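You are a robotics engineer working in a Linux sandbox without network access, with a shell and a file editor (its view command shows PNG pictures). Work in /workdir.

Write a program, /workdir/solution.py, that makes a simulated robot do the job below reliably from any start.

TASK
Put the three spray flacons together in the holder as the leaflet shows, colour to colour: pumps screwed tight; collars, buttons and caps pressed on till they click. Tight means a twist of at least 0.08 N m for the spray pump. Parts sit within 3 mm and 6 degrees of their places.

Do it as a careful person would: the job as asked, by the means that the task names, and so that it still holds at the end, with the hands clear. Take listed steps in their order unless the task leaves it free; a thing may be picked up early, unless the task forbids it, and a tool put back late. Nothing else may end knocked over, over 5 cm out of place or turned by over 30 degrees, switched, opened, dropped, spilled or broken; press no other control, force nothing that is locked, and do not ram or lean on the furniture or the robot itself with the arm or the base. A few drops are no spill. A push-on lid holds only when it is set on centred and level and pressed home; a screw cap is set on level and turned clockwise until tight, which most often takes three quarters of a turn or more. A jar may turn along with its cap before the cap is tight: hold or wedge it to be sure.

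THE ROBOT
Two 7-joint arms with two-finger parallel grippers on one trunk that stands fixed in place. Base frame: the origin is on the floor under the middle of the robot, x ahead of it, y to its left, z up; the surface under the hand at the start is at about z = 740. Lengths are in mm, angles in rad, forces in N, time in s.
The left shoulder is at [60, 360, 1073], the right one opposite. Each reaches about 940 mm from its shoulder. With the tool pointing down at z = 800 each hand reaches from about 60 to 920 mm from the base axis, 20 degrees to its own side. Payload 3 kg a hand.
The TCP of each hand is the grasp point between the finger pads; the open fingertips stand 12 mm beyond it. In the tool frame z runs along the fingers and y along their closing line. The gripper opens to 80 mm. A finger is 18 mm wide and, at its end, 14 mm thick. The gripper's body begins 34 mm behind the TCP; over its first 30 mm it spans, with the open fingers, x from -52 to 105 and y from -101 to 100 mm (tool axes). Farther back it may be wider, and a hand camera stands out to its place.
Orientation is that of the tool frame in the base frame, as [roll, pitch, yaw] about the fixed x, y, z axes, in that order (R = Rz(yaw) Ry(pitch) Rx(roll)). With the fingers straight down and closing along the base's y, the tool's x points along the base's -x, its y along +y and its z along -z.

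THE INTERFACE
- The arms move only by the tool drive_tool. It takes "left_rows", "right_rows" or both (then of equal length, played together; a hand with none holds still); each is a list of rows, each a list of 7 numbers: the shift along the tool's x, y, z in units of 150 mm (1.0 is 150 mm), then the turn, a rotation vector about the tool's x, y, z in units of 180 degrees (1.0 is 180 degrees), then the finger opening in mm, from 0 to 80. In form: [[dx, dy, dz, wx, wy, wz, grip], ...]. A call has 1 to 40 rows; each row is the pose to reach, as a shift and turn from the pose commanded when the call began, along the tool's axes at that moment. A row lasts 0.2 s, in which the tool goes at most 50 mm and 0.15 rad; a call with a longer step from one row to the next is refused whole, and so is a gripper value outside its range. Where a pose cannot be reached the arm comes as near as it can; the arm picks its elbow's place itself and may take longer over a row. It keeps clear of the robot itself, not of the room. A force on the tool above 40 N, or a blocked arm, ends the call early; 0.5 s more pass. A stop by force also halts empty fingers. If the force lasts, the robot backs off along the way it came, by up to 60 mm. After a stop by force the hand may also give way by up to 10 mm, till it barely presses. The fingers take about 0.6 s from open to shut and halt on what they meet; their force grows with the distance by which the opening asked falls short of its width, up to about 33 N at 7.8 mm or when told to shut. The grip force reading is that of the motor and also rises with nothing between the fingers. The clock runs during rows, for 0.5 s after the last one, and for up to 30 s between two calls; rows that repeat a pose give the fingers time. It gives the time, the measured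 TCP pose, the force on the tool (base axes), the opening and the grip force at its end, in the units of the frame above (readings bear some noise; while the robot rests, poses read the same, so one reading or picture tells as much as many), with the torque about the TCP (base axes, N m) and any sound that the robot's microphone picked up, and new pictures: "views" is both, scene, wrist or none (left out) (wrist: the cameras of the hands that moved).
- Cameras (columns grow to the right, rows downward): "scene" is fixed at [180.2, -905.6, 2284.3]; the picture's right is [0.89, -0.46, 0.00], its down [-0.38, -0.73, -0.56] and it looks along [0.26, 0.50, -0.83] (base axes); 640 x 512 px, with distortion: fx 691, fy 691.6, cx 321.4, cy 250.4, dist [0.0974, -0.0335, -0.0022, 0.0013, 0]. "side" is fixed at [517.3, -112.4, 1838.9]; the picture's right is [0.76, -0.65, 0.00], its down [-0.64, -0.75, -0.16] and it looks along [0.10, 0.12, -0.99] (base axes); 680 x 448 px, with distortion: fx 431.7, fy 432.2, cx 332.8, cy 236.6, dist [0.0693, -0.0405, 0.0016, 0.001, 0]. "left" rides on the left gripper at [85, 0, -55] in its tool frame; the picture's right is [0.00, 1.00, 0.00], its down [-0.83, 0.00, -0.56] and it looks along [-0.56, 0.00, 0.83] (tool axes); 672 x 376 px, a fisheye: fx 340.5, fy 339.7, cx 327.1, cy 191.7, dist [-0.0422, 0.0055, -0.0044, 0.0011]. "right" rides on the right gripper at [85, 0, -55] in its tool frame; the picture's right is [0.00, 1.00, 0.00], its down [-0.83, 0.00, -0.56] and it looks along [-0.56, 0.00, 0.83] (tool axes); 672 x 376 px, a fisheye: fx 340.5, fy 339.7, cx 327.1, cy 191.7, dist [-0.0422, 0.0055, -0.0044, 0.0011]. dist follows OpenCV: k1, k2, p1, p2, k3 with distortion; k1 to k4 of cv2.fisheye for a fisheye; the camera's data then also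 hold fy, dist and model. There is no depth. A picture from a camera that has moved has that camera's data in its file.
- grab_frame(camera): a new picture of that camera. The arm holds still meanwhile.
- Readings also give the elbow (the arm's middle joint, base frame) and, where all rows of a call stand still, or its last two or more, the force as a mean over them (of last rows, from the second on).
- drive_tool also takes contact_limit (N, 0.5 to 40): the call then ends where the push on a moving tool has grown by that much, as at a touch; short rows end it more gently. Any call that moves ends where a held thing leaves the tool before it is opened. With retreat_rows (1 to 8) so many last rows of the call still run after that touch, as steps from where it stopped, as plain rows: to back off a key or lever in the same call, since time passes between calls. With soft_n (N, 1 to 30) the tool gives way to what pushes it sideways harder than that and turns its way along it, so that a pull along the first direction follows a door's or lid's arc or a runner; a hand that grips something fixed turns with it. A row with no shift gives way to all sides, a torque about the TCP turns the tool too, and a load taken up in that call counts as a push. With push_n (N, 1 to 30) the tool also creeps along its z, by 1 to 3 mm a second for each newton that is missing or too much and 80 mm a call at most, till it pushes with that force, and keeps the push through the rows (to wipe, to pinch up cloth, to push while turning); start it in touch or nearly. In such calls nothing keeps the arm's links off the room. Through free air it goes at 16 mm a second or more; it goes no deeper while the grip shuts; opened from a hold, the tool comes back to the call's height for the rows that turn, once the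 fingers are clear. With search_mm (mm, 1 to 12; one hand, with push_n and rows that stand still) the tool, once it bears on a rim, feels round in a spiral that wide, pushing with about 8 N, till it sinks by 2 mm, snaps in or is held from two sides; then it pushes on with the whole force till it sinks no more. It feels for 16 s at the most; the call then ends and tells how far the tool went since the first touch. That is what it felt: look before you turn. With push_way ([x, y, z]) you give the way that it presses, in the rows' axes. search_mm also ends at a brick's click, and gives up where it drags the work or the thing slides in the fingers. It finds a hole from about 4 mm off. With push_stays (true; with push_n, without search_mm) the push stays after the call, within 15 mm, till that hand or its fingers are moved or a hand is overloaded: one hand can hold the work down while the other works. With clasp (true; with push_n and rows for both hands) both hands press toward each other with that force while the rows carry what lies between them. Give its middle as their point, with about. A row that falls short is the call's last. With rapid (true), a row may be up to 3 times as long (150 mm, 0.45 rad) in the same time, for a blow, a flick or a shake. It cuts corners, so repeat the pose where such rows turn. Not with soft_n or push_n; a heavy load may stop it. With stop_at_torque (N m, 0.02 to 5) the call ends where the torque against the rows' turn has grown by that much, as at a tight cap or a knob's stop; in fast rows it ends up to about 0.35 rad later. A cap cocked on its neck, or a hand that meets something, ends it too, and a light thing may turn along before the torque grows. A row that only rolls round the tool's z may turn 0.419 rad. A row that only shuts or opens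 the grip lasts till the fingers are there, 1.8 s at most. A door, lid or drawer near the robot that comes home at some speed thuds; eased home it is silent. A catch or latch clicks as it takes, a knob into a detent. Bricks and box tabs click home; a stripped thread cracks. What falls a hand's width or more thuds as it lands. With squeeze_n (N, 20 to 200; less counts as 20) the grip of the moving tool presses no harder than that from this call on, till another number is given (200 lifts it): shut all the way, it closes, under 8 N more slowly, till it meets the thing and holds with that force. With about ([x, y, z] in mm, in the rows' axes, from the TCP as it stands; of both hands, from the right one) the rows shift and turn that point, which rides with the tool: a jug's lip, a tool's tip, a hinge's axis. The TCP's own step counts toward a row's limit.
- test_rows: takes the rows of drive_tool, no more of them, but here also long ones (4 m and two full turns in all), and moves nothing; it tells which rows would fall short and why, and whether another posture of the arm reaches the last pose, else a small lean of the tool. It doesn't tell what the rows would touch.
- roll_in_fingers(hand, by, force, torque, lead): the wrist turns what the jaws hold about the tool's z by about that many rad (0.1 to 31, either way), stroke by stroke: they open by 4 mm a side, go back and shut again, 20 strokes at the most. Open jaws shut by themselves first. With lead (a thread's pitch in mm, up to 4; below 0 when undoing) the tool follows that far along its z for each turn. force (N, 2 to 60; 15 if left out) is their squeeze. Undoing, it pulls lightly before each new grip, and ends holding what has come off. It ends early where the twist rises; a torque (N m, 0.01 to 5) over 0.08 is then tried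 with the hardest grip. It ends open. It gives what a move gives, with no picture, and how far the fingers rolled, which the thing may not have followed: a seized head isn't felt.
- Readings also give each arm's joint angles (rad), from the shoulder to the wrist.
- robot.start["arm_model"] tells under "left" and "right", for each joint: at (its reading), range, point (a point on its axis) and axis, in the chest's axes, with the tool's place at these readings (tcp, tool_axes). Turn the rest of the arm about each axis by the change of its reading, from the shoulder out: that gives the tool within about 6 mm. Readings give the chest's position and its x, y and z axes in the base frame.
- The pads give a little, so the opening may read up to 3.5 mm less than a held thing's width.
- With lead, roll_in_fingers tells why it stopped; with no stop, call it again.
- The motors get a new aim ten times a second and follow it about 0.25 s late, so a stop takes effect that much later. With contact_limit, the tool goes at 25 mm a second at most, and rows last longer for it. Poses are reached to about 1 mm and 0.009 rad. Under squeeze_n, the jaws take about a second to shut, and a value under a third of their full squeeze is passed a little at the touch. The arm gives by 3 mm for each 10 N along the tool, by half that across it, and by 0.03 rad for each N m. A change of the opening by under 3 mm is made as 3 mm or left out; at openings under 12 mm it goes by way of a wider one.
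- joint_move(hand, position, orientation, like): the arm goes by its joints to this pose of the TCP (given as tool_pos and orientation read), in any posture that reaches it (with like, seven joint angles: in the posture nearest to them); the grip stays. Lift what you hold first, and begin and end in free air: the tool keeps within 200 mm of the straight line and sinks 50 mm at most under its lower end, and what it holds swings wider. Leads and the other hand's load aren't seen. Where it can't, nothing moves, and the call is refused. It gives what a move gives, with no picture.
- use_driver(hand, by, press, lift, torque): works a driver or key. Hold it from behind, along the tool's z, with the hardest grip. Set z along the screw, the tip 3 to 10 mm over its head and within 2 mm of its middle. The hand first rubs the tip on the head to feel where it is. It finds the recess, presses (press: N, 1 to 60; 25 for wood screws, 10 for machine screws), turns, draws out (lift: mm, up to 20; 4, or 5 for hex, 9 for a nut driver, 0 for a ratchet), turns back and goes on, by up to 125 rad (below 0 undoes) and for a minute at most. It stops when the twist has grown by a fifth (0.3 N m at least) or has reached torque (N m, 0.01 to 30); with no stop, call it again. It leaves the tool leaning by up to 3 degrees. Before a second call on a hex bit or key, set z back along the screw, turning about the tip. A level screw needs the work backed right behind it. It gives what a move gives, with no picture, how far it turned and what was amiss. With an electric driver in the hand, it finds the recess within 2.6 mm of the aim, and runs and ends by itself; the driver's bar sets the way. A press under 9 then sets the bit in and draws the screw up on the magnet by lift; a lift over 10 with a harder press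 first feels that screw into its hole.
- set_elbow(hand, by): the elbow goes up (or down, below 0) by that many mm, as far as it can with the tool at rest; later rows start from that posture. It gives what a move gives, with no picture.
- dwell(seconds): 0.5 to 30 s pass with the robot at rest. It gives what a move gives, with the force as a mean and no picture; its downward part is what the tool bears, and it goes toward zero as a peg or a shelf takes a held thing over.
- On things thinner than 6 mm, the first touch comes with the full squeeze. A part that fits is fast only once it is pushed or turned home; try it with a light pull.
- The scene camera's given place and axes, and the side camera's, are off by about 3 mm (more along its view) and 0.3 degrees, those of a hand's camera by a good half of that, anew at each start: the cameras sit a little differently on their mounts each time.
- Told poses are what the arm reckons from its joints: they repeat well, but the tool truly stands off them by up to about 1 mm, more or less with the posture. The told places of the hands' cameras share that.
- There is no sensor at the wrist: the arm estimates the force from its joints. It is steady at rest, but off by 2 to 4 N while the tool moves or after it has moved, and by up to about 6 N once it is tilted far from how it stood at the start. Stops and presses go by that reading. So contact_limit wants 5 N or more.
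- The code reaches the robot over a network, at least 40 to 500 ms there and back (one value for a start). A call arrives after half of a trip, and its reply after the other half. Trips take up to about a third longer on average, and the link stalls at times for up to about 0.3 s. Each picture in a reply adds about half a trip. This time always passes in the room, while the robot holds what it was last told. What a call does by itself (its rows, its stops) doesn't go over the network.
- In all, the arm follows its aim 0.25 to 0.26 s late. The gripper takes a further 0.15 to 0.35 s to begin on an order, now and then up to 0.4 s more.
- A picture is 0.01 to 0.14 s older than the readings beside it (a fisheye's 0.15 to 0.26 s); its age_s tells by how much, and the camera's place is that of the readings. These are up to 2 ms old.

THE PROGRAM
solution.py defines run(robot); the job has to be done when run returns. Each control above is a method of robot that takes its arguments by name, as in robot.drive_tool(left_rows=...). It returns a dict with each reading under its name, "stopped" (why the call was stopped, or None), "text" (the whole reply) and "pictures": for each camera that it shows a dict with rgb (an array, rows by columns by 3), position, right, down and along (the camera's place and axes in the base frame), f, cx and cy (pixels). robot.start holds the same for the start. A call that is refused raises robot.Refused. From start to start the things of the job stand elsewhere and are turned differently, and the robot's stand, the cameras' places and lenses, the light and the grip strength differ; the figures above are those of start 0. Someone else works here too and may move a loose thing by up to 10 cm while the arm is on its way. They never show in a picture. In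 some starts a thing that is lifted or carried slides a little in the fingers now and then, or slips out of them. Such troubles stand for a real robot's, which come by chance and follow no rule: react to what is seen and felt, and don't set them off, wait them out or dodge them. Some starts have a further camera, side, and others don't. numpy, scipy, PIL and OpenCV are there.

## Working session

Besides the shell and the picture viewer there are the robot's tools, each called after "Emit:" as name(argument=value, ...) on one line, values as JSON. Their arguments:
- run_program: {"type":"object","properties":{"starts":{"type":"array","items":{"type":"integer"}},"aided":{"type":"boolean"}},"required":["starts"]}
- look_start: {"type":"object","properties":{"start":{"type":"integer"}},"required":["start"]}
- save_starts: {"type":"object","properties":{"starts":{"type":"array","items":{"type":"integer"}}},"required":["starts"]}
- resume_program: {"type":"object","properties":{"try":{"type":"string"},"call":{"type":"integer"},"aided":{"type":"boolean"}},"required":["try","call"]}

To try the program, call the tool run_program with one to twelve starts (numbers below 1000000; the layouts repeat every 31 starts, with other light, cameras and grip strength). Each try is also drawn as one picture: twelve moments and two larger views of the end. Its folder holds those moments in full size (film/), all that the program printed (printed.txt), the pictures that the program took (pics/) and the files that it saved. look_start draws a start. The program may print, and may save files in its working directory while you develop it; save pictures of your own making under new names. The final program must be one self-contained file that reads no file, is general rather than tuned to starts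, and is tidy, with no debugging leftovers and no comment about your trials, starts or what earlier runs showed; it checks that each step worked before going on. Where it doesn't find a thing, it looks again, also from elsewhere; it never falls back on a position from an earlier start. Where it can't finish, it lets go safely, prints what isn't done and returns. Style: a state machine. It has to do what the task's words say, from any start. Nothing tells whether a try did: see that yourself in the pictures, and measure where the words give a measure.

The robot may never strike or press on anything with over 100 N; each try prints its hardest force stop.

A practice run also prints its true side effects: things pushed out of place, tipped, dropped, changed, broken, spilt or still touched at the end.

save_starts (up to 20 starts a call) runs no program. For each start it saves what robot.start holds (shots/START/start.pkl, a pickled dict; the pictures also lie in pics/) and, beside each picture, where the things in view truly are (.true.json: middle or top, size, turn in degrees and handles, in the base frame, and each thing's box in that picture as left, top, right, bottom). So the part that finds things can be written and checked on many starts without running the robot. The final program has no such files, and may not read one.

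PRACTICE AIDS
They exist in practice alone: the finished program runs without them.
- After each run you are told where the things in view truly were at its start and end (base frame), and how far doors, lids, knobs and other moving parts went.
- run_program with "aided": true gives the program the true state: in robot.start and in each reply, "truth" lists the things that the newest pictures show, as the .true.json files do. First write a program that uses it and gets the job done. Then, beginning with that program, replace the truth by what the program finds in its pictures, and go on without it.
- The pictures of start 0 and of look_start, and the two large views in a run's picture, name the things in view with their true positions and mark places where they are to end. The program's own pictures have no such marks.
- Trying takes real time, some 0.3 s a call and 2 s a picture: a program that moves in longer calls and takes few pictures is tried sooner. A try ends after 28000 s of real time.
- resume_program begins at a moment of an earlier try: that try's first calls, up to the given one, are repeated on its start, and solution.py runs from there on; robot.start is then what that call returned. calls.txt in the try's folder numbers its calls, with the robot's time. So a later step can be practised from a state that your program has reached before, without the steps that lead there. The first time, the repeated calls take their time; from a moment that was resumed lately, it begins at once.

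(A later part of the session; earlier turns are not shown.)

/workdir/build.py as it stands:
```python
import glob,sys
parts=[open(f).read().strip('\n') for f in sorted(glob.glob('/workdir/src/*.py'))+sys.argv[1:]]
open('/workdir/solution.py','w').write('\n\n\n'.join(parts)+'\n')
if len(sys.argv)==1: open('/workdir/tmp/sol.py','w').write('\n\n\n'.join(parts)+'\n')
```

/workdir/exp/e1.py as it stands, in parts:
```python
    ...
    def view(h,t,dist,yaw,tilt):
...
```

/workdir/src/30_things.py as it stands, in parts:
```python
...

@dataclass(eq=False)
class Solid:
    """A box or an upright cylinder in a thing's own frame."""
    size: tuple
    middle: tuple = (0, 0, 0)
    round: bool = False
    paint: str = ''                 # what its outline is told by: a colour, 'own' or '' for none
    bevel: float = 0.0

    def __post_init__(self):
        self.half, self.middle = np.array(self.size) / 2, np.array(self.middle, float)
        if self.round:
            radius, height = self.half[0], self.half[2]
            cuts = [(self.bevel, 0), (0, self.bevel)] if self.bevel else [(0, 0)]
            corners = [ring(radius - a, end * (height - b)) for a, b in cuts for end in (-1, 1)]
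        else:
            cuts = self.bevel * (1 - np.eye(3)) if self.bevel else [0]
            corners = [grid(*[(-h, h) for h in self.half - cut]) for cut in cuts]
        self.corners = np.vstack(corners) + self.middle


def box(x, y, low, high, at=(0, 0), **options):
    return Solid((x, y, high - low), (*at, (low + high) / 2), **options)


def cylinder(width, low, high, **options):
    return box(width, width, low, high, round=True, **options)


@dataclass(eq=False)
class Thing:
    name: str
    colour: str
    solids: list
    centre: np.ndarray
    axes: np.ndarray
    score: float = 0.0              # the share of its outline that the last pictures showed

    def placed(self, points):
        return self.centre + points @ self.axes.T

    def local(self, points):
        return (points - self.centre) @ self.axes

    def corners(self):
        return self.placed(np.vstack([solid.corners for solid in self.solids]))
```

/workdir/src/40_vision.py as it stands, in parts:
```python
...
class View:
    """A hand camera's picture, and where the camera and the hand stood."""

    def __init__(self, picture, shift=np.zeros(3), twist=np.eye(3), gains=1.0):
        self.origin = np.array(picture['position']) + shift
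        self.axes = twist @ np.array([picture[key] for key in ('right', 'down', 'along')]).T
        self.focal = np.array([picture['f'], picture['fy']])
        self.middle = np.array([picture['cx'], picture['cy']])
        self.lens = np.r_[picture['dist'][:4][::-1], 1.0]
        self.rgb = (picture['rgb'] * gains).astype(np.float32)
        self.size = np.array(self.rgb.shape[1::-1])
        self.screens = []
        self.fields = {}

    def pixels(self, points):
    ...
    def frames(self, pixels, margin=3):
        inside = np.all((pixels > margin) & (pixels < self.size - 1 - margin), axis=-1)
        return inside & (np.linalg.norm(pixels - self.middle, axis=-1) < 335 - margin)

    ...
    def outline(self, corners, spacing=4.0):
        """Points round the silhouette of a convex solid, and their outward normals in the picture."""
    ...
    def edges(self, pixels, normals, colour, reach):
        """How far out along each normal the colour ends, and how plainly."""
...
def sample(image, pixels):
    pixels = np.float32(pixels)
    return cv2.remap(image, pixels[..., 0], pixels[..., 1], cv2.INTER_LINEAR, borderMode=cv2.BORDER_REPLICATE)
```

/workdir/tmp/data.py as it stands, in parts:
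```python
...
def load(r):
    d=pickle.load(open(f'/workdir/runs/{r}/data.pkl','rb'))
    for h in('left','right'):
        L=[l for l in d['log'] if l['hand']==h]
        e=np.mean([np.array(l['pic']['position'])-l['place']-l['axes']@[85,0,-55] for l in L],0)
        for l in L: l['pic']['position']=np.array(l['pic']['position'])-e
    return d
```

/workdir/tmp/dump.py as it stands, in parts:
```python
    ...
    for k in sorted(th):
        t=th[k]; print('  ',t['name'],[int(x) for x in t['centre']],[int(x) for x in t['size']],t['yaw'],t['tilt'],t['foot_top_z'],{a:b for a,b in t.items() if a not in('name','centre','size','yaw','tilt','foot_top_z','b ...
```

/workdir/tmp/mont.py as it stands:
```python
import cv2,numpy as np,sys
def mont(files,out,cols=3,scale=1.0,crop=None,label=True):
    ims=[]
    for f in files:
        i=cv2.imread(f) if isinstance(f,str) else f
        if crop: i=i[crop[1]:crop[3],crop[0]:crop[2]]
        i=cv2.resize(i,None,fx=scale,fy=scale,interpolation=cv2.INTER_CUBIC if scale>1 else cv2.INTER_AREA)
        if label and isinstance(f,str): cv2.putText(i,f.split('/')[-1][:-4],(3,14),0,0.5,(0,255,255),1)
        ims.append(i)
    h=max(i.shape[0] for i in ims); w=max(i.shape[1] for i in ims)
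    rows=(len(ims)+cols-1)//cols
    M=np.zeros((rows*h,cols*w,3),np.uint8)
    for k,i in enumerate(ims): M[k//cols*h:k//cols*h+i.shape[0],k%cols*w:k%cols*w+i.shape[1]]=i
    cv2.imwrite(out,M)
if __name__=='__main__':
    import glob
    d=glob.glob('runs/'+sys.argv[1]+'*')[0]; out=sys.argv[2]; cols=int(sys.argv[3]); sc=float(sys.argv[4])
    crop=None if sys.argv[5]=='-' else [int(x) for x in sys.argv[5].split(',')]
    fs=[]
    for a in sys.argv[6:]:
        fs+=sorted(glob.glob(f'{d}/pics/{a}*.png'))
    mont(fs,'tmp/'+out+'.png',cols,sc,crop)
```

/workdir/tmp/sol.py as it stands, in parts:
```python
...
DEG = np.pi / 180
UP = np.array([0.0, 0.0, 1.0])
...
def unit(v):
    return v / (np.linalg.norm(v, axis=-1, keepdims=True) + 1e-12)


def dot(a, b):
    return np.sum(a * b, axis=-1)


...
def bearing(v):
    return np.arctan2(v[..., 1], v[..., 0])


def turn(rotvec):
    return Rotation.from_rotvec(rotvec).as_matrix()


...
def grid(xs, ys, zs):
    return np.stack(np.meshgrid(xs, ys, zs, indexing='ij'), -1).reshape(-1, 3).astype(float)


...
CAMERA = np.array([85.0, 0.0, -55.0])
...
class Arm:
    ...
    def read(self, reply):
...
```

```bash
cd /workdir; cat >> src/40_vision.py <<'E'


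class Screens:
    """The solids of some things, set out for asking which lines of sight they cut."""

    def __init__(self, pairs):
        pairs = [(thing, solid) for thing, solid in pairs if solid.half[2] > 0]
        self.middles = np.reshape([thing.placed(solid.middle) for thing, solid in pairs], (-1, 3))
        self.axes = np.reshape([thing.axes for thing, _ in pairs], (-1, 3, 3))
        self.halves = np.reshape([solid.half for _, solid in pairs], (-1, 1, 3))
        self.round = np.array([solid.round for _, solid in pairs], bool)[:, None]

    def cut(self, origin, points, beyond=-1.5):
        """Whether a solid lies on the line from the origin to each point, or that far beyond it."""
        start = (origin - self.middles)[:, None] @ self.axes
        way = unit(points - origin) @ self.axes + 1e-9
        ends = np.sort(np.stack([(side * self.halves - start) / way for side in (-1, 1)]), axis=0)
        enter, leave = ends[0].max(-1), ends[1].min(-1)
        slope = dot(way[..., :2], way[..., :2])
        nearest = -dot(start[..., :2], way[..., :2]) / slope
        slack = nearest ** 2 - (dot(start[..., :2], start[..., :2]) - self.halves[..., 0] ** 2) / slope
        chord = np.sign(slack) * np.sqrt(np.abs(slack))
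        enter = np.where(self.round, np.maximum(enter, nearest - chord), enter)
        leave = np.where(self.round, np.minimum(leave, nearest + chord), leave)
        return np.any((enter < leave) & (leave > 0) & (enter < np.linalg.norm(points - origin, axis=1) + beyond), axis=0)


def solids_of(things):
    return [(thing, solid) for thing in things for solid in thing.solids]


def outline_gaps(thing, view, screens, reach):
    """Along the thing's visible outline: the points, px per mm across it, the gaps to the edges seen, their weights."""
    found = [np.zeros((0, 8))]
    for solid in thing.solids:
        if not solid.paint or not view.frames(view.pixels(thing.placed(solid.middle)), -solid.half.max() * 3):
            continue
        points, normals = view.outline(thing.placed(solid.corners))
        pixels = view.pixels(points)
        alike = Screens([(thing, other) for other in thing.solids if other is not solid and other.paint == solid.paint])
        seen = view.frames(pixels) & ~screens.cut(view.origin, points) & ~alike.cut(view.origin, points, 1e3)
        if seen.any():
            points, normals, pixels = points[seen], normals[seen], pixels[seen]
            gaps, weights = view.edges(pixels, normals, thing.colour if solid.paint == 'own' else solid.paint, reach)
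            rates = dot(view.pixels(points[:, None] + np.eye(3) / 10) - pixels[:, None], normals[:, None]) * 10
            found.append(np.c_[points, rates, gaps, weights])
    return np.vstack(found)


def fitted(thing, views, play, others=(), reaches=(8, 4, 2, 2), frame=np.eye(3)):
    """The thing, shifted and turned until its outline lies on the edges in the views.

    play tells how far off it may be: three shifts and three turns, in the axes of frame.
    """
    screens = [Screens(solids_of([*others, *view.screens])) for view in views]
    play, total = np.array(play, float), np.zeros(6)
    for reach in reaches:
        found = np.vstack([outline_gaps(thing, view, screen, reach) for view, screen in zip(views, screens)])
        if len(found) < 8:
            return replace(thing, score=0.0, sight=0)
        points, rates, gaps, weights = found[:, :3], found[:, 3:6], found[:, 6], found[:, 7]
        effect = np.c_[rates @ frame, np.cross(points - thing.centre, rates) @ frame] * play
        step = np.zeros(6)
        for tolerance in reach * np.array([0.8, 0.5, 0.35, 0.3]):
            trust = weights / (1 + ((gaps - effect @ step) / tolerance) ** 2) ** 2 / tolerance ** 2 / 4
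            step = np.linalg.solve(effect.T * trust @ effect + np.eye(6), effect.T * trust @ gaps - total)
        total += step
        thing = replace(thing, centre=thing.centre + frame @ (step * play)[:3],
                        axes=turn(frame @ (step * play)[3:]) @ thing.axes)
    return replace(thing, score=np.mean(weights * np.exp(-((gaps - effect @ step) / 1.5) ** 2)), sight=len(gaps))
E
python3 - <<'E'
import re
s=open('/workdir/src/30_things.py').read()
s=s.replace("""    score: float = 0.0              # the share of its outline that the last pictures showed
""","""    score: float = 0.0              # how well the last pictures bore its outline out, from 0 to 1
    sight: int = 0                  # at how many points they could
""")
open('/workdir/src/30_things.py','w').write(s)
E
python3 build.py; cat > tmp/calib4.py <<'E'
from calib import *
from scipy.optimize import minimize
cams=pickle.load(open('tmp/cams.pkl','rb'))
def pads(x):
    a,y0,y1,z0,z1=x
    return Thing('pads','black',[box(2*a,y1-y0,z0,z1,at=(0,s*(y0+y1)/2),paint='own') for s in(-1,1)],np.zeros(3),np.eye(3))
V=[View(p,c[:3],turn(c[3:])) for r,h,p,c in cams]
def res(x):
    out=[];sc=[]
    for v in V:
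        t=fitted(pads(x),[v],[2,2,2,.003,.003,.003],reaches=(6,3,2)); out.append(np.r_[t.centre,np.degrees(Rotation.from_matrix(t.axes).as_rotvec())]); sc.append(t.score)
    return np.array(out),np.array(sc)
def cost(x):
    o,s=res(x); return -s.mean()+0.3*(o[:,:3].mean(0)**2).sum()
r=minimize(cost,[8.5,40.3,49.3,-6,10],method='Nelder-Mead',options=dict(maxfev=220,initial_simplex=np.array([8.5,40.3,49.3,-6,10])+np.vstack([np.zeros(5),np.eye(5)*.5])))
print(r.x,r.fun); o,s=res(r.x); print(np.c_[o,s]); print(o.mean(0),o.std(0))
ims=[]
for v,(rr,h,p,c) in list(zip(V,cams))[1:6:2]:
    t=fitted(pads(r.x),[v],[2,2,2,.003,.003,.003],reaches=(6,3,2))
    S=5; im=cv2.resize(p['rgb'][:,:,::-1].astype(np.uint8),None,fx=S,fy=S,interpolation=cv2.INTER_CUBIC); im=np.clip(im*1.8,0,255).astype(np.uint8)
    for b in t.solids:
        P,n=v.outline(t.placed(b.corners),2)
        for u in v.pixels(P): cv2.circle(im,tuple(((u+0.5)*S).astype(int)),1,(0,255,255),-1)
    ims+= [im[265*S:360*S,140*S:220*S]]
mont(ims,'tmp/a.png',3,1)
E
time OMP_NUM_THREADS=1 python3 tmp/calib4.py
```

```text
[ 7.3  39.46 50.26 -6.4  10.43] -0.7354821046003042
[[ 0.32  0.39  0.02 -0.02 -0.    0.02  0.75]
 [ 0.37  0.06 -0.12 -0.08 -0.    0.05  0.74]
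 [ 0.09  0.16  0.22  0.03 -0.   -0.01  0.75]
 [-0.25  0.52 -0.08  0.06 -0.   -0.05  0.74]
 [-0.36 -0.33  0.15 -0.14 -0.    0.09  0.72]
 [ 0.36 -0.08  0.38 -0.07 -0.    0.05  0.76]
 [-0.26  0.05  0.35 -0.03 -0.01  0.03  0.73]
 [-0.01  0.16 -0.63 -0.11 -0.    0.07  0.73]]
[ 0.03  0.11  0.03 -0.04 -0.    0.03] [0.28 0.25 0.3  0.06 0.   0.04]
real	0m19.937s
user	0m19.207s
sys	0m0.634s
```

View /workdir/tmp/a.png

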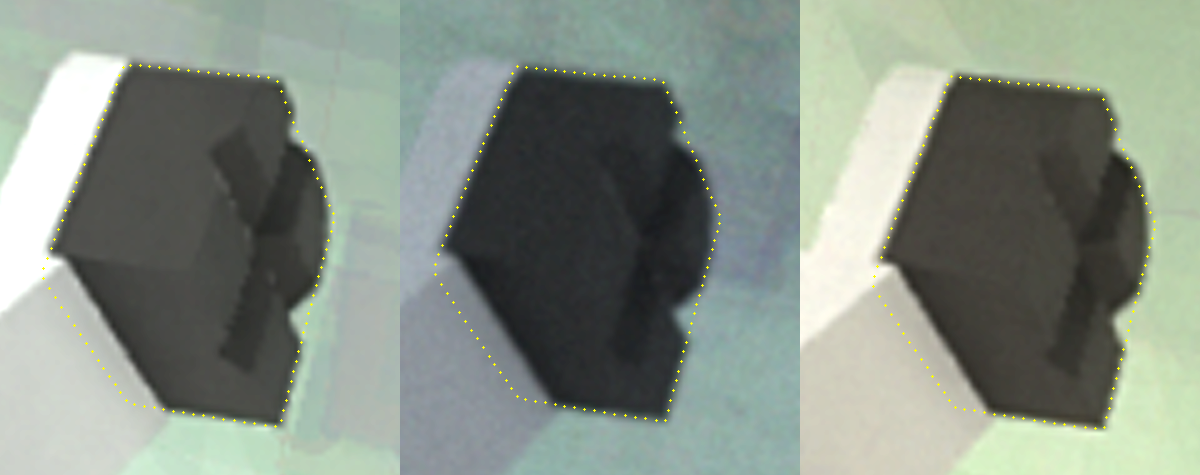

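```bash
cd /workdir; python3 - <<'E'
s=open('/workdir/src/40_vision.py').read()
s=s.replace('''    """A hand camera's picture, and where the camera and the hand stood."""

    def __init__(self, picture, shift=np.zeros(3), twist=np.eye(3), gains=1.0):
        self.origin = np.array(picture['position']) + shift
        self.axes = twist @ np.array([picture[key] for key in ('right', 'down', 'along')]).T
''','''    """A hand camera's picture, with the camera's place and what of the hand is in the way."""

    def __init__(self, picture, origin, axes, gains=1.0, screens=()):
        self.origin, self.axes, self.screens = origin, axes, screens
''').replace("        self.screens = []\n","")
s+='''


@dataclass
class Shot:
    """A picture as it came, and the hand's readings at the time."""
    picture: dict
    place: np.ndarray
    axes: np.ndarray
    width: float

    def camera_axes(self):
        """In the tool's frame."""
        return self.axes.T @ np.array([self.picture[key] for key in ('right', 'down', 'along')]).T


class Eye:
    """A hand camera. Its true seat and its colour cast are found from the fingers in its pictures."""

    def __init__(self, shots):
        self.offset = np.mean([shot.picture['position'] - shot.place - shot.axes @ CAMERA for shot in shots], axis=0)
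        views = [View(shot.picture, CAMERA, shot.camera_axes()) for shot in shots]
        pads = Thing('pads', 'black', OPEN_PADS, np.zeros(3), np.eye(3))
        pads = fitted(pads, views, [3, 3, 3, 0.003, 0.003, 0.003], reaches=(16, 10, 6, 3, 2))
        self.trusted = pads.score > 0.45
        self.shift, self.twist = pads.local(CAMERA) - CAMERA, pads.axes.T
        grey = np.median([sample(view.rgb, view.pixels(pads.placed(FINGER_FLANKS))[None]) for view in views], axis=(0, 1, 2))
        self.gains = grey.mean() / grey

    def view(self, shot):
        hand = Thing('hand', '', hand_solids(shot.width), shot.place, shot.axes)
        return View(shot.picture, shot.picture['position'] - self.offset + shot.axes @ self.shift,
                    shot.axes @ self.twist @ shot.camera_axes(), self.gains, [hand])
'''
open('/workdir/src/40_vision.py','w').write(s)
s=open('/workdir/src/30_things.py').read()
s+='''

OPEN_PADS = [box(14.6, 10.8, -6.4, 10.4, at=(0, side * 44.85), paint='own') for side in (-1, 1)]
FINGER_FLANKS = grid(np.arange(-5, 6), (-56, -55, -54, 54, 55, 56), [-13])


def hand_solids(opening):
    """The fingers and the palm, in the tool's frame."""
    fingers = [box(width, thickness, low, high, at=(0, side * (opening / 2 + out + thickness / 2)))
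               for side in (-1, 1) for width, thickness, out, low, high
               in ((18, 15, -0.5, -7, 12), (20, 18, 7, -16, -5), (22, 16, 12, -34, -14))]
    return fingers + [box(64, 204, -100, -34)]
'''
open('/workdir/src/30_things.py','w').write(s)
E
python3 build.py
cat > tmp/data.py <<'E'
import pickle,numpy as np,cv2,sys,glob
sys.path.insert(0,'/workdir/tmp')
from sol import *
from mont import mont
np.set_printoptions(precision=2,suppress=True,linewidth=200)
RUNS=['016_start6','017_start9','017_start25','017_start3']
def load(r):
    d=pickle.load(open(f'/workdir/runs/{r}/data.pkl','rb')); d['eyes']={}
    for h in('left','right'):
        L=[l for l in d['log'] if l['hand']==h]
        for l in L: l['shot']=Shot(l['pic'],l['place'],l['axes'],l['width'])
        e=d['eyes'][h]=Eye([l['shot'] for l in L[:4]])
        for l in L: l['view']=e.view(l['shot'])
    return d
def crop(v,P,half=50,S=5,things=(),gain=1.3,allsolids=False):
    c=v.pixels(np.array(P,float)).round().astype(int); o=c-half
    M=np.array([[S,0,-o[0]*S+(S-1)/2],[0,S,-o[1]*S+(S-1)/2]],float)
    im=cv2.warpAffine(np.clip(v.rgb[:,:,::-1]*gain,0,255).astype(np.uint8),M,(2*half*S,2*half*S),flags=cv2.INTER_CUBIC)
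    draw(im,v,things,M,allsolids); return im
def draw(im,v,things,M=np.eye(3)[:2],allsolids=False,col=(0,255,255),r=1):
    for t in things:
        for b in t.solids:
            if not(b.paint or allsolids): continue
            P,n=v.outline(t.placed(b.corners),2.5)
            for u in v.pixels(P): cv2.circle(im,tuple((M@np.r_[u,1]).round().astype(int)),r,col,-1)
E
cat > tmp/t8.py <<'E'
from data import *
ims=[]
for r in RUNS:
    d=load(r)
    for h,e in d['eyes'].items(): print(r,h,e.shift,np.degrees(Rotation.from_matrix(e.twist).as_rotvec()),e.gains,e.offset,e.trusted)
    if r in(RUNS[0],RUNS[3]):
      for kind in('flacon','pump','collar','button','cap'):
        l=[l for l in d['log'] if l['tag'].endswith(kind)][0]; v=l['view']
        ts=[np.array(t['centre'],float) for t in d['truth'] if t['name']==l['tag']]; P=min(ts,key=lambda c:np.linalg.norm(c[:2]-l['goal'][:2]))
        if kind=='pump': P[2]=818
        ims.append(crop(v,P,*{'flacon':(66,3),'pump':(40,5),'collar':(40,5),'button':(25,8),'cap':(66,3)}[kind]))
mont(ims,'tmp/a.png',5,1)
E
python3 tmp/t8.py
```

```text
016_start6 left [-3.32 -0.28  1.9 ] [ 0.05  0.   -0.04] [1.03 0.97 1.  ] [ 1.83  0.51 -0.23] True
016_start6 right [-1.94  0.9   2.05] [ 0.08  0.01 -0.04] [1.01 0.98 1.01] [-0.21  0.35 -0.76] True
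017_start9 left [-0.12 -1.6  -0.85] [-0.04  0.02  0.03] [1.03 1.   0.97] [-1.15 -0.72  0.07] True
017_start9 right [-0.29  2.64  0.72] [-0.14  0.01  0.09] [1.06 1.   0.95] [ 0.05 -0.21 -0.66] True
017_start25 left [-0.78  2.34  1.72] [-0.02  0.   -0.02] [0.96 0.98 1.06] [ 1.89 -0.48 -0.12] True
017_start25 right [0.65 0.36 0.51] [-0.01  0.01  0.  ] [0.96 0.98 1.06] [-0.2   0.26 -0.87] True
017_start3 left [ 0.58  0.99 -4.5 ] [ 0.02  0.01 -0.02] [1.   0.96 1.05] [ 0.4  -1.14 -0.17] True
017_start3 right [-1.05  1.61 -0.32] [ 0.1   0.01 -0.07] [0.97 0.97 1.06] [-0.1   0.24 -0.47] True
```

View /workdir/tmp/a.png

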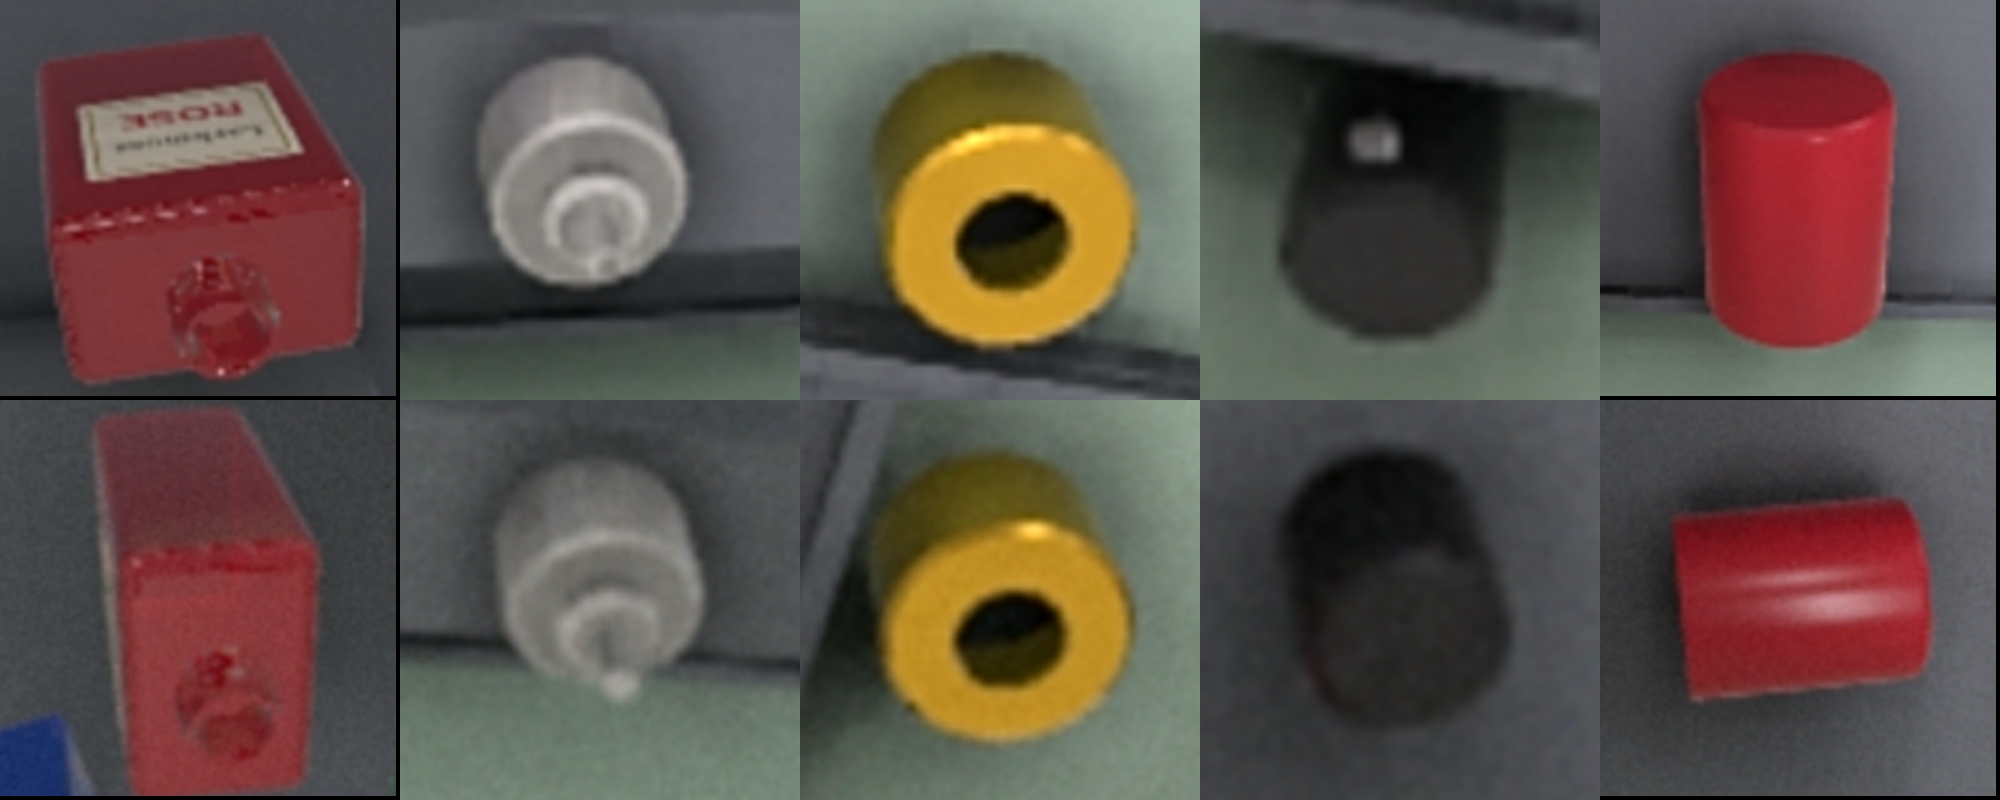

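```bash
cd /workdir; cat > tmp/t9.py <<'E'
from data import *
from scipy.optimize import minimize
D=[load(r) for r in RUNS]
def cases(kind):
    for d in D:
        L=[l for l in d['log'] if l['tag'].endswith(kind)]
        for a,b in zip(L[::2],L[1::2]):
            t=min([t for t in d['truth'] if t['name']==a['tag']],key=lambda t:np.linalg.norm(np.array(t['centre'][:2])-(a['goal'][:2]+b['goal'][:2])/2))
            yield t,[a['view'],b['view']]
M={'flacon':(lambda x:[box(x[0],x[1],-37.5,x[2],paint='own',bevel=max(x[3],.01)),cylinder(x[4],x[2],37.5,paint='own')],[46,30,25.5,1.2,15]),
 'pump':(lambda x:[cylinder(x[0],x[1],x[2],paint='own',bevel=.6),cylinder(4,x[2],39,paint='own')],[20,16,29]),
 'collar':(lambda x:[cylinder(x[0],-x[1]/2,x[1]/2,paint='own',bevel=max(x[2],.01)),cylinder(x[3],x[1]/2,x[1]/2,paint='black')],[24,16,.5,11]),
 'button':(lambda x:[cylinder(x[0],-x[1]/2,x[1]/2,paint='own',bevel=max(x[2],.01))],[13,13.5,.5]),
 'cap':(lambda x:[cylinder(x[0],-x[1]/2,x[1]/2,paint='own',bevel=max(x[2],.01))],[30,38,.8])}
ims=[]
for kind,(mk,x0) in M.items():
    C=[]
    for t,V in cases(kind):
        col={'pump':'white'}.get(kind,t['name'].split()[0]); c=np.array(t['centre'],float)
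        if kind=='button': c[2]=np.floor(t['foot_top_z'][1]-6) if not t['tilt'] else 746.5
        yaws=np.arange(6)*30*DEG if t['tilt'] else [t['yaw']*DEG]
        play=[3,3,2,0,0,.3 if t['tilt'] or kind=='flacon' else 0]
        th=max([fitted(Thing(kind,col,mk(x0),c,turn(UP*y)@turn([0,t['tilt']*DEG,0])),V,play) for y in yaws],key=lambda t:t.score)
        C.append((t,V,th,play,c))
    def cost(x):
        o=[]
        for t,V,th,play,c in C:
            th=replace(th,solids=mk(x)); th=fitted(th,V,play,reaches=(2,))
            g=np.vstack([outline_gaps(th,v,Screens(solids_of(v.screens)),2) for v in V]); o.append(np.average(np.log(1+(g[:,6]/.5)**2),weights=g[:,7]+1e-6))
        return np.mean(o)
    r=minimize(cost,x0,method='Nelder-Mead',options=dict(maxfev=40*len(x0),initial_simplex=np.array(x0)+np.vstack([np.zeros(len(x0)),np.eye(len(x0))*.6])))
    print(kind,r.x,round(r.fun,3),round(cost(x0),3))
    for k,(t,V,th,play,c) in enumerate(C):
        th=fitted(replace(th,solids=mk(r.x)),V,play,reaches=(3,2,2)); print('   ',th.centre-c,round(th.score,2),th.sight,round(np.degrees(bearing(th.axes[:,0]))-t['yaw'],1) if kind=='flacon' else '')
        if k in(0,3): ims.append(crop(V[0],th.centre+UP*28*(kind=='pump'),*{'flacon':(66,3),'pump':(40,5),'collar':(40,5),'button':(25,8),'cap':(66,3)}[kind],things=[th]))
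mont(ims[::2]+ims[1::2],'tmp/a.png',5,1)
E
time OMP_NUM_THREADS=1 python3 tmp/t9.py
```

```text
flacon [45.66 29.83 26.5   2.2  13.74] 0.583 0.864
    [ 1.12 -1.74 -0.43] 0.76 192 0.2
    [-0.3  -0.67  0.91] 0.8 191 -0.7
    [ 0.32 -0.51 -0.16] 0.69 191 0.2
    [ 0.5  -0.36 -0.14] 0.64 184 -1.6
pump [19.59 16.42 29.14] 0.292 0.571
    [ 0.29 -1.42 -0.9 ] 0.94 68 
    [-0.29 -0.62 -0.53] 0.95 66 
    [-1.03 -0.15 -0.09] 0.97 68 
    [ 0.57  0.48 -0.7 ] 0.86 72 
collar [23.66 16.72  0.57 10.62] 0.474 0.652
    [-0.5  -0.37 -0.3 ] 0.86 128 
    [ 0.35 -0.04 -0.51] 0.86 126 
    [-0.31 -0.53  0.3 ] 0.92 134 
    [-0.34 -0.61 -0.78] 0.76 126 
button [12.43 13.38  0.27] 0.443 0.639
    [-0.02 -0.75 -0.52] 0.93 55 
    [-0.    0.58 -0.51] 0.85 50 
    [ 0.58 -0.41  1.02] 0.87 53 
    [-0.57 -0.63 -1.13] 0.9 50 
    [-0.88  0.33  0.84] 0.86 53 
cap [30.35 38.17  0.95] 0.462 0.563
    [-0.02 -0.4   0.06] 0.93 142 
    [-0.31 -0.45  0.17] 0.84 142 
    [-0.43 -0.35  0.17] 0.73 142 
    [-0.18 -0.18 -0.47] 0.85 141 
    [-0.31 -0.01  0.8 ] 0.87 140 
    [-0.26  0.19 -0.65] 0.79 150 
    [ 0.87 -0.32 -0.42] 0.9 139 
    [ 1.26 -0.2  -0.97] 0.63 138 
    [-0.02 -0.56  0.8 ] 0.73 141 
    [-0.59 -0.62  0.02] 0.8 140 
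    [-0.74 -0.32  0.02] 0.91 141 
    [-0.29  0.53 -0.51] 0.82 140 
real	0m43.837s
user	0m42.937s
sys	0m0.804s
```

View /workdir/tmp/a.png

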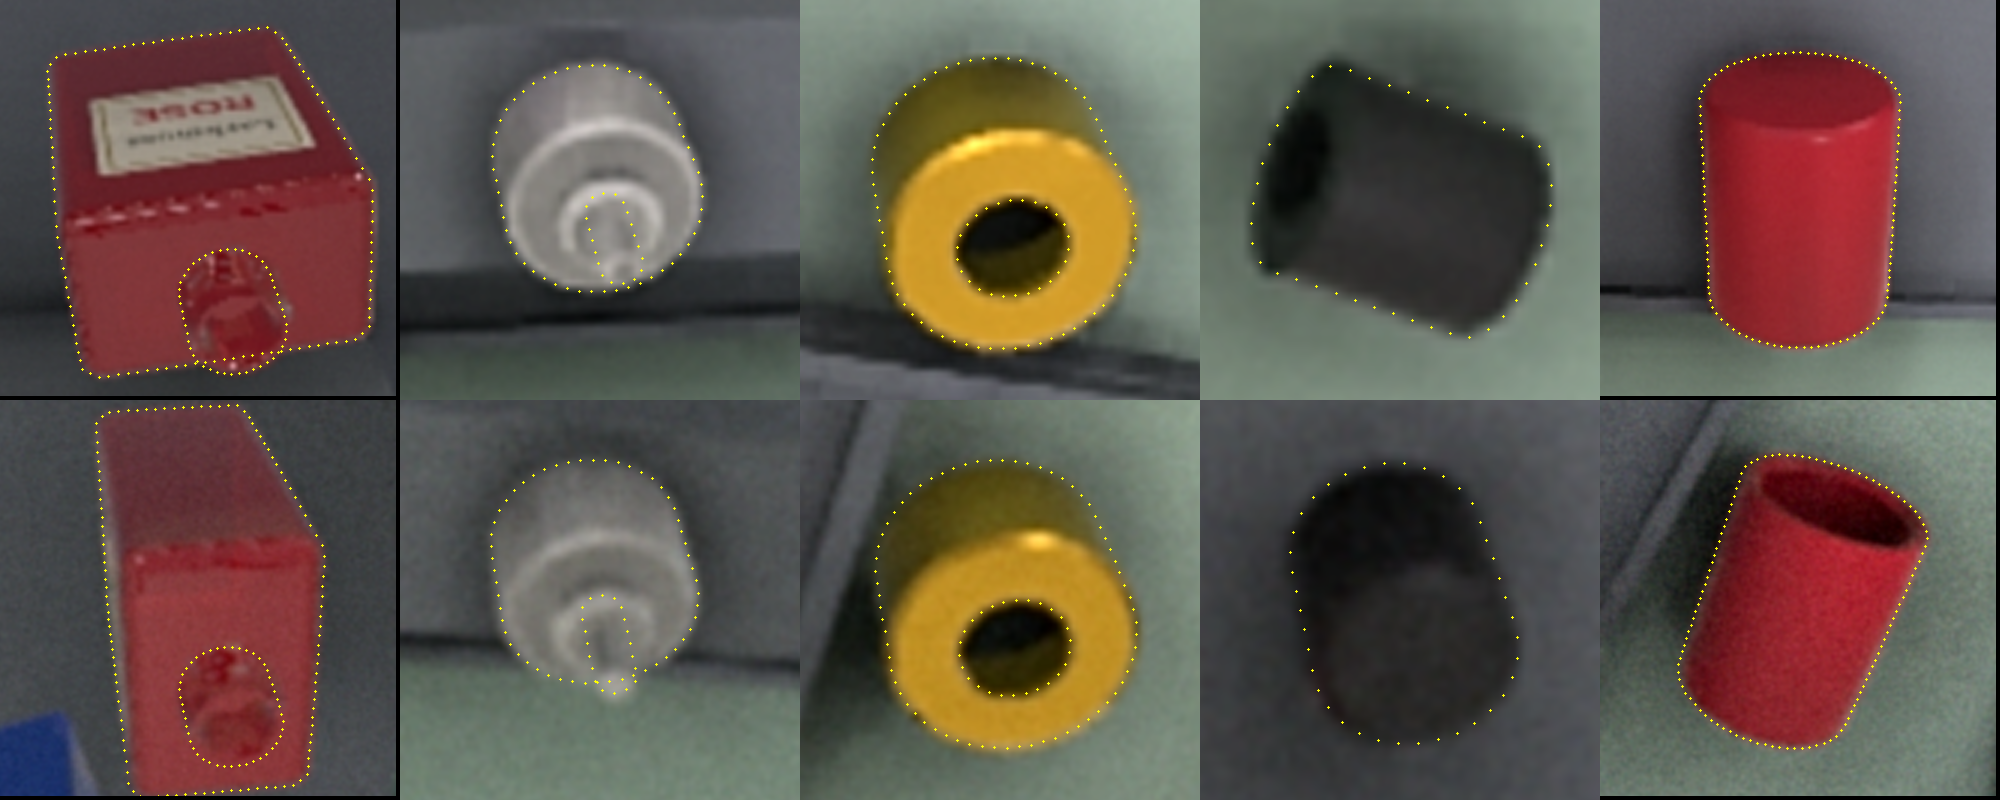

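```bash
cd /workdir; cat > tmp/t10.py <<'E'
from data import *
D=[load(r) for r in RUNS]
def cases(kind):
    for d in D:
        L=[l for l in d['log'] if l['tag'].endswith(kind)]
        for a,b in zip(L[::2],L[1::2]):
            t=min([t for t in d['truth'] if t['name']==a['tag']],key=lambda t:np.linalg.norm(np.array(t['centre'][:2])-(a['goal'][:2]+b['goal'][:2])/2))
            yield t,[a['view'],b['view']],a['axes']
M={'flacon':[box(46,30,-37.5,26.5,paint='own',bevel=2),cylinder(14,26.5,37.5,paint='own')],
 'pump':[cylinder(19.6,16,29,paint='own',bevel=.6),cylinder(4,29,39,paint='own')],
 'collar':[cylinder(23.8,-8,8,paint='own',bevel=.5),cylinder(10.6,8,8,paint='black')],
 'button':[cylinder(12.6,-6.75,6.75,paint='own',bevel=.4)],
 'cap':[cylinder(30.2,-19,19,paint='own',bevel=.8)]}
ims=[]
for kind,S in M.items():
    for t,V,A in cases(kind):
        col={'pump':'white'}.get(kind,t['name'].split()[0]); c=np.array(t['centre'],float)
        yaws=np.arange(6)*30*DEG if t['tilt'] else [t['yaw']*DEG]
        play=np.array([3,3,2,0,0,.3 if t['tilt'] or kind=='flacon' else 0])
        th=max([fitted(Thing(kind,col,S,c,turn(UP*y)@turn([0,t['tilt']*DEG,0])),V,play) for y in yaws],key=lambda t:t.score)
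        o=[]
        for v in V:
            s=fitted(th,[v],play*[1,1,0,1,1,1],reaches=(3,2,2)); g=outline_gaps(s,v,Screens(solids_of(v.screens)),2); g=g[g[:,7]>.3]
            o+=[*(A.T@(s.centre-th.centre))[:2],np.median(g[:,6]),np.median(np.abs(g[:,6]-np.median(g[:,6])))]
        print(kind,th.centre[2].round(1),np.array(o[:4]),np.array(o[4:]))
        if kind in('cap','flacon') and len(ims)<10:
            im=crop(v,th.centre,66,3); Mx=np.array([[3,0,-(v.pixels(th.centre).round()[0]-66)*3+1],[0,3,-(v.pixels(th.centre).round()[1]-66)*3+1]])
            for row in g:
                u=v.pixels(row[:3]); n=unit(v.pixels(row[:3]+row[3:6]*.01)-u); a=Mx@np.r_[u,1]
                cv2.line(im,tuple(a.astype(int)),tuple((a+n*row[6]*20).astype(int)),(0,255,255),1)
            ims.append(im)
mont(ims,'tmp/a.png',5,1)
E
time OMP_NUM_THREADS=1 python3 tmp/t10.py
```

```text
flacon 782.6 [-0.17  0.   -0.09  0.4 ] [ 0.16  0.05 -0.23  0.21]
flacon 783.3 [-0.15  0.14 -0.01  0.24] [ 0.03 -0.2  -0.27  0.15]
flacon 782.3 [0.12 0.06 0.01 0.28] [-0.23 -0.4  -0.38  0.47]
flacon 782.2 [ 0.13 -0.    0.01  0.27] [-0.27 -0.12 -0.12  0.31]
pump 789.5 [ 0.25 -0.05 -0.12  0.11] [-0.26 -0.07 -0.06  0.09]
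pump 789.7 [-0.19  0.07 -0.07  0.08] [ 0.17 -0.   -0.19  0.13]
pump 790.1 [ 0.07  0.01 -0.05  0.14] [-0.08 -0.04 -0.02  0.16]
pump 789.6 [-0.12  0.    0.04  0.15] [ 0.14  0.05 -0.07  0.14]
collar 748.0 [ 0.07 -0.07  0.08  0.24] [-0.06  0.06  0.11  0.26]
collar 753.8 [-0.07  0.   -0.11  0.33] [ 0.07 -0.01 -0.03  0.28]
collar 748.6 [-0.15  0.01 -0.04  0.29] [ 0.15  0.01 -0.02  0.2 ]
collar 747.5 [-0.28  0.04  0.06  0.27] [0.31 0.02 0.12 0.21]
button 745.9 [ 0.2  -0.03 -0.18  0.17] [-0.24 -0.07 -0.01  0.09]
button 752.7 [ 0.11  0.04 -0.14  0.16] [-0.18  0.04  0.23  0.44]
button 747.2 [0.2  0.06 0.07 0.1 ] [-0.25 -0.07 -0.19  0.22]
button 752.0 [-0.13 -0.01  0.    0.12] [0.24 0.11 0.14 0.22]
button 747.2 [-0.05  0.05 -0.19  0.15] [ 0.35 -0.08 -0.12  0.27]
cap 761.2 [-0.01 -0.06  0.    0.14] [0.03 0.05 0.17 0.14]
cap 761.3 [-0.18  0.09  0.17  0.27] [ 0.09 -0.02 -0.08  0.24]
cap 761.3 [ 0.23 -0.1   0.1   0.12] [-0.27  0.04  0.22  0.12]
cap 754.7 [ 0.17 -0.02 -0.4   0.29] [-0.08 -0.06  0.11  0.22]
cap 761.9 [ 0.01 -0.02 -0.08  0.29] [-0.    0.03  0.16  0.23]
cap 754.5 [ 0.   -0.02 -0.05  0.25] [ 0.01  0.03 -0.    0.21]
cap 760.8 [ 0.08 -0.12  0.19  0.19] [-0.05  0.14  0.26  0.2 ]
cap 754.3 [-0.08 -0.01 -0.12  0.19] [ 0.2  -0.04  0.17  0.31]
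cap 761.9 [-0.    0.01 -0.09  0.38] [ 0.01 -0.01  0.05  0.19]
cap 761.2 [ 0.    0.01 -0.24  0.33] [0.01 0.   0.1  0.17]
cap 761.2 [-0.05 -0.01  0.06  0.12] [ 0.05  0.03 -0.02  0.13]
cap 760.7 [-0.05 -0.05  0.08  0.13] [0.1  0.13 0.22 0.16]
real	0m6.315s
user	0m5.595s
sys	0m0.680s
```

View /workdir/tmp/a.png

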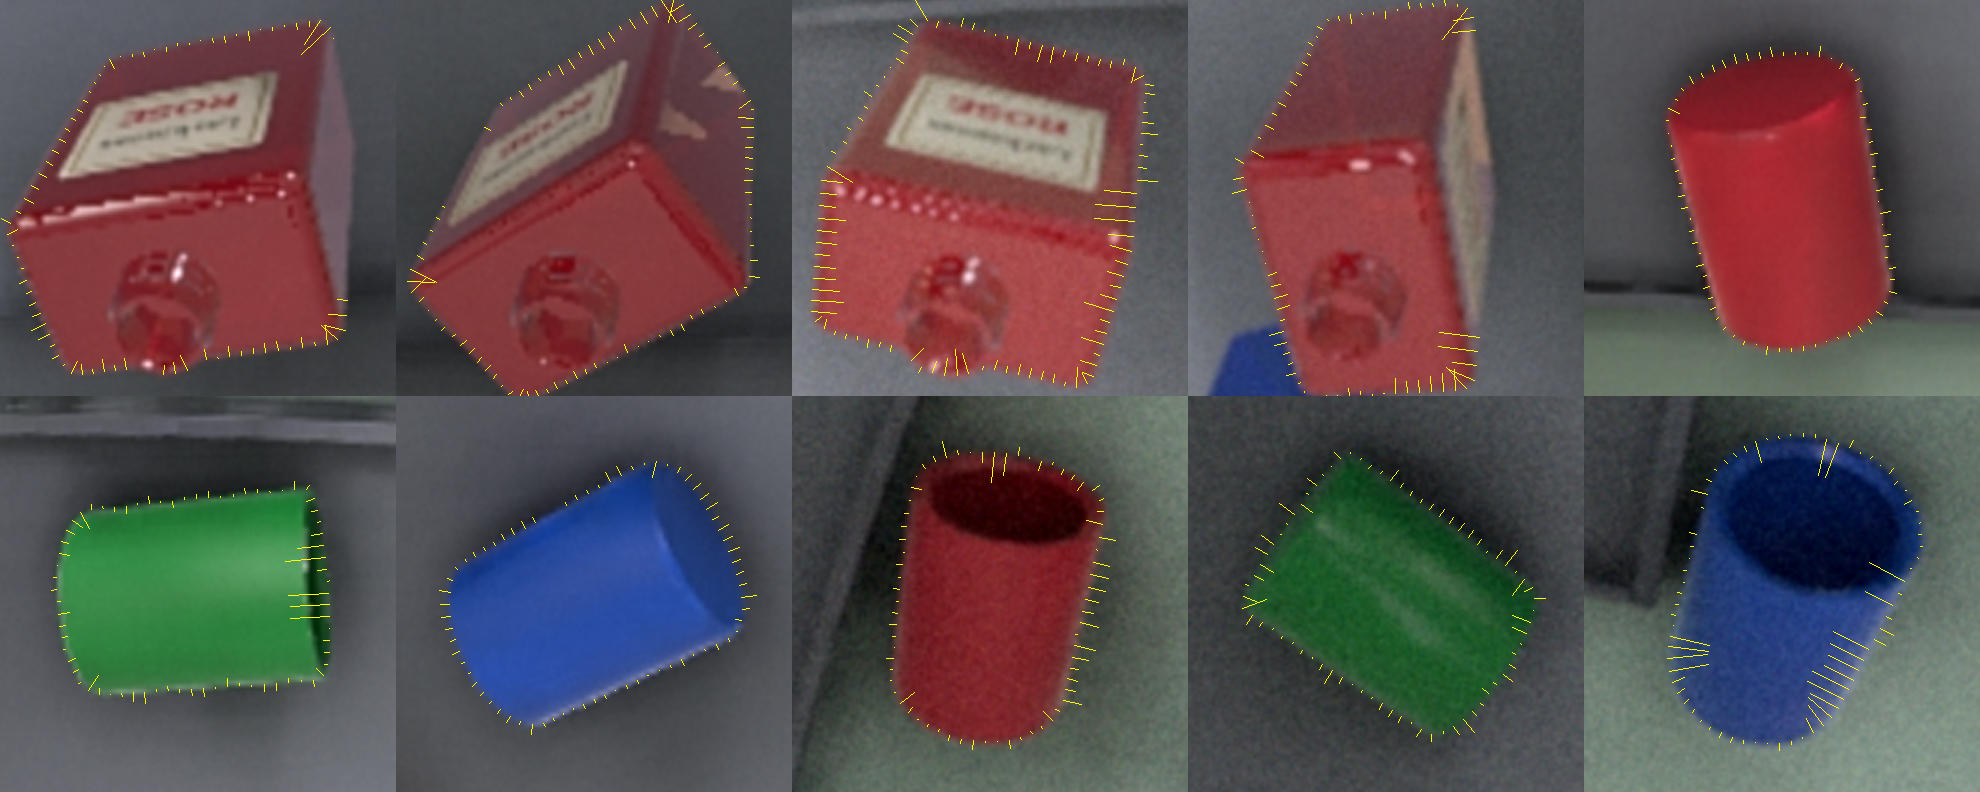

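```bash
cd /workdir; cat > tmp/t11.py <<'E'
from data import *
ims=[]
for r in RUNS:
    d=load(r); V=[l['view'] for l in d['log'] if l['tag']=='survey']
    P=grid(np.arange(1100,450,-1.5),np.arange(720,-720,-1.5),[745]); sh=(len(np.arange(1100,450,-1.5)),-1,3); P=P.reshape(sh)
    S=[];G=[]
    for v in V:
        px=v.pixels(P); ok=v.frames(px)&~Screens(solids_of(v.screens)).cut(v.origin,P.reshape(-1,3)).reshape(P.shape[:2])
        S.append(np.where(ok[...,None],sample(v.rgb,px),np.nan))
    S=np.array(S); n=np.isfinite(S[...,0]).sum(0)
    im=np.nan_to_num(np.nanmedian(S,0))[:,:,::-1]*1.3; im=np.clip(im,0,255).astype(np.uint8).copy()
    cnt=cv2.applyColorMap((n*32).clip(0,255).astype(np.uint8),cv2.COLORMAP_JET)
    ims+=[im]
    if r==RUNS[0]: c0=cnt
ims+=[c0]
mont(ims,'tmp/a.png',2,1)
E
python3 tmp/t11.py 2>&1 | grep -v -i warn | tail -3
```

```text
  im=np.nan_to_num(np.nanmedian(S,0))[:,:,::-1]*1.3; im=np.clip(im,0,255).astype(np.uint8).copy()
```

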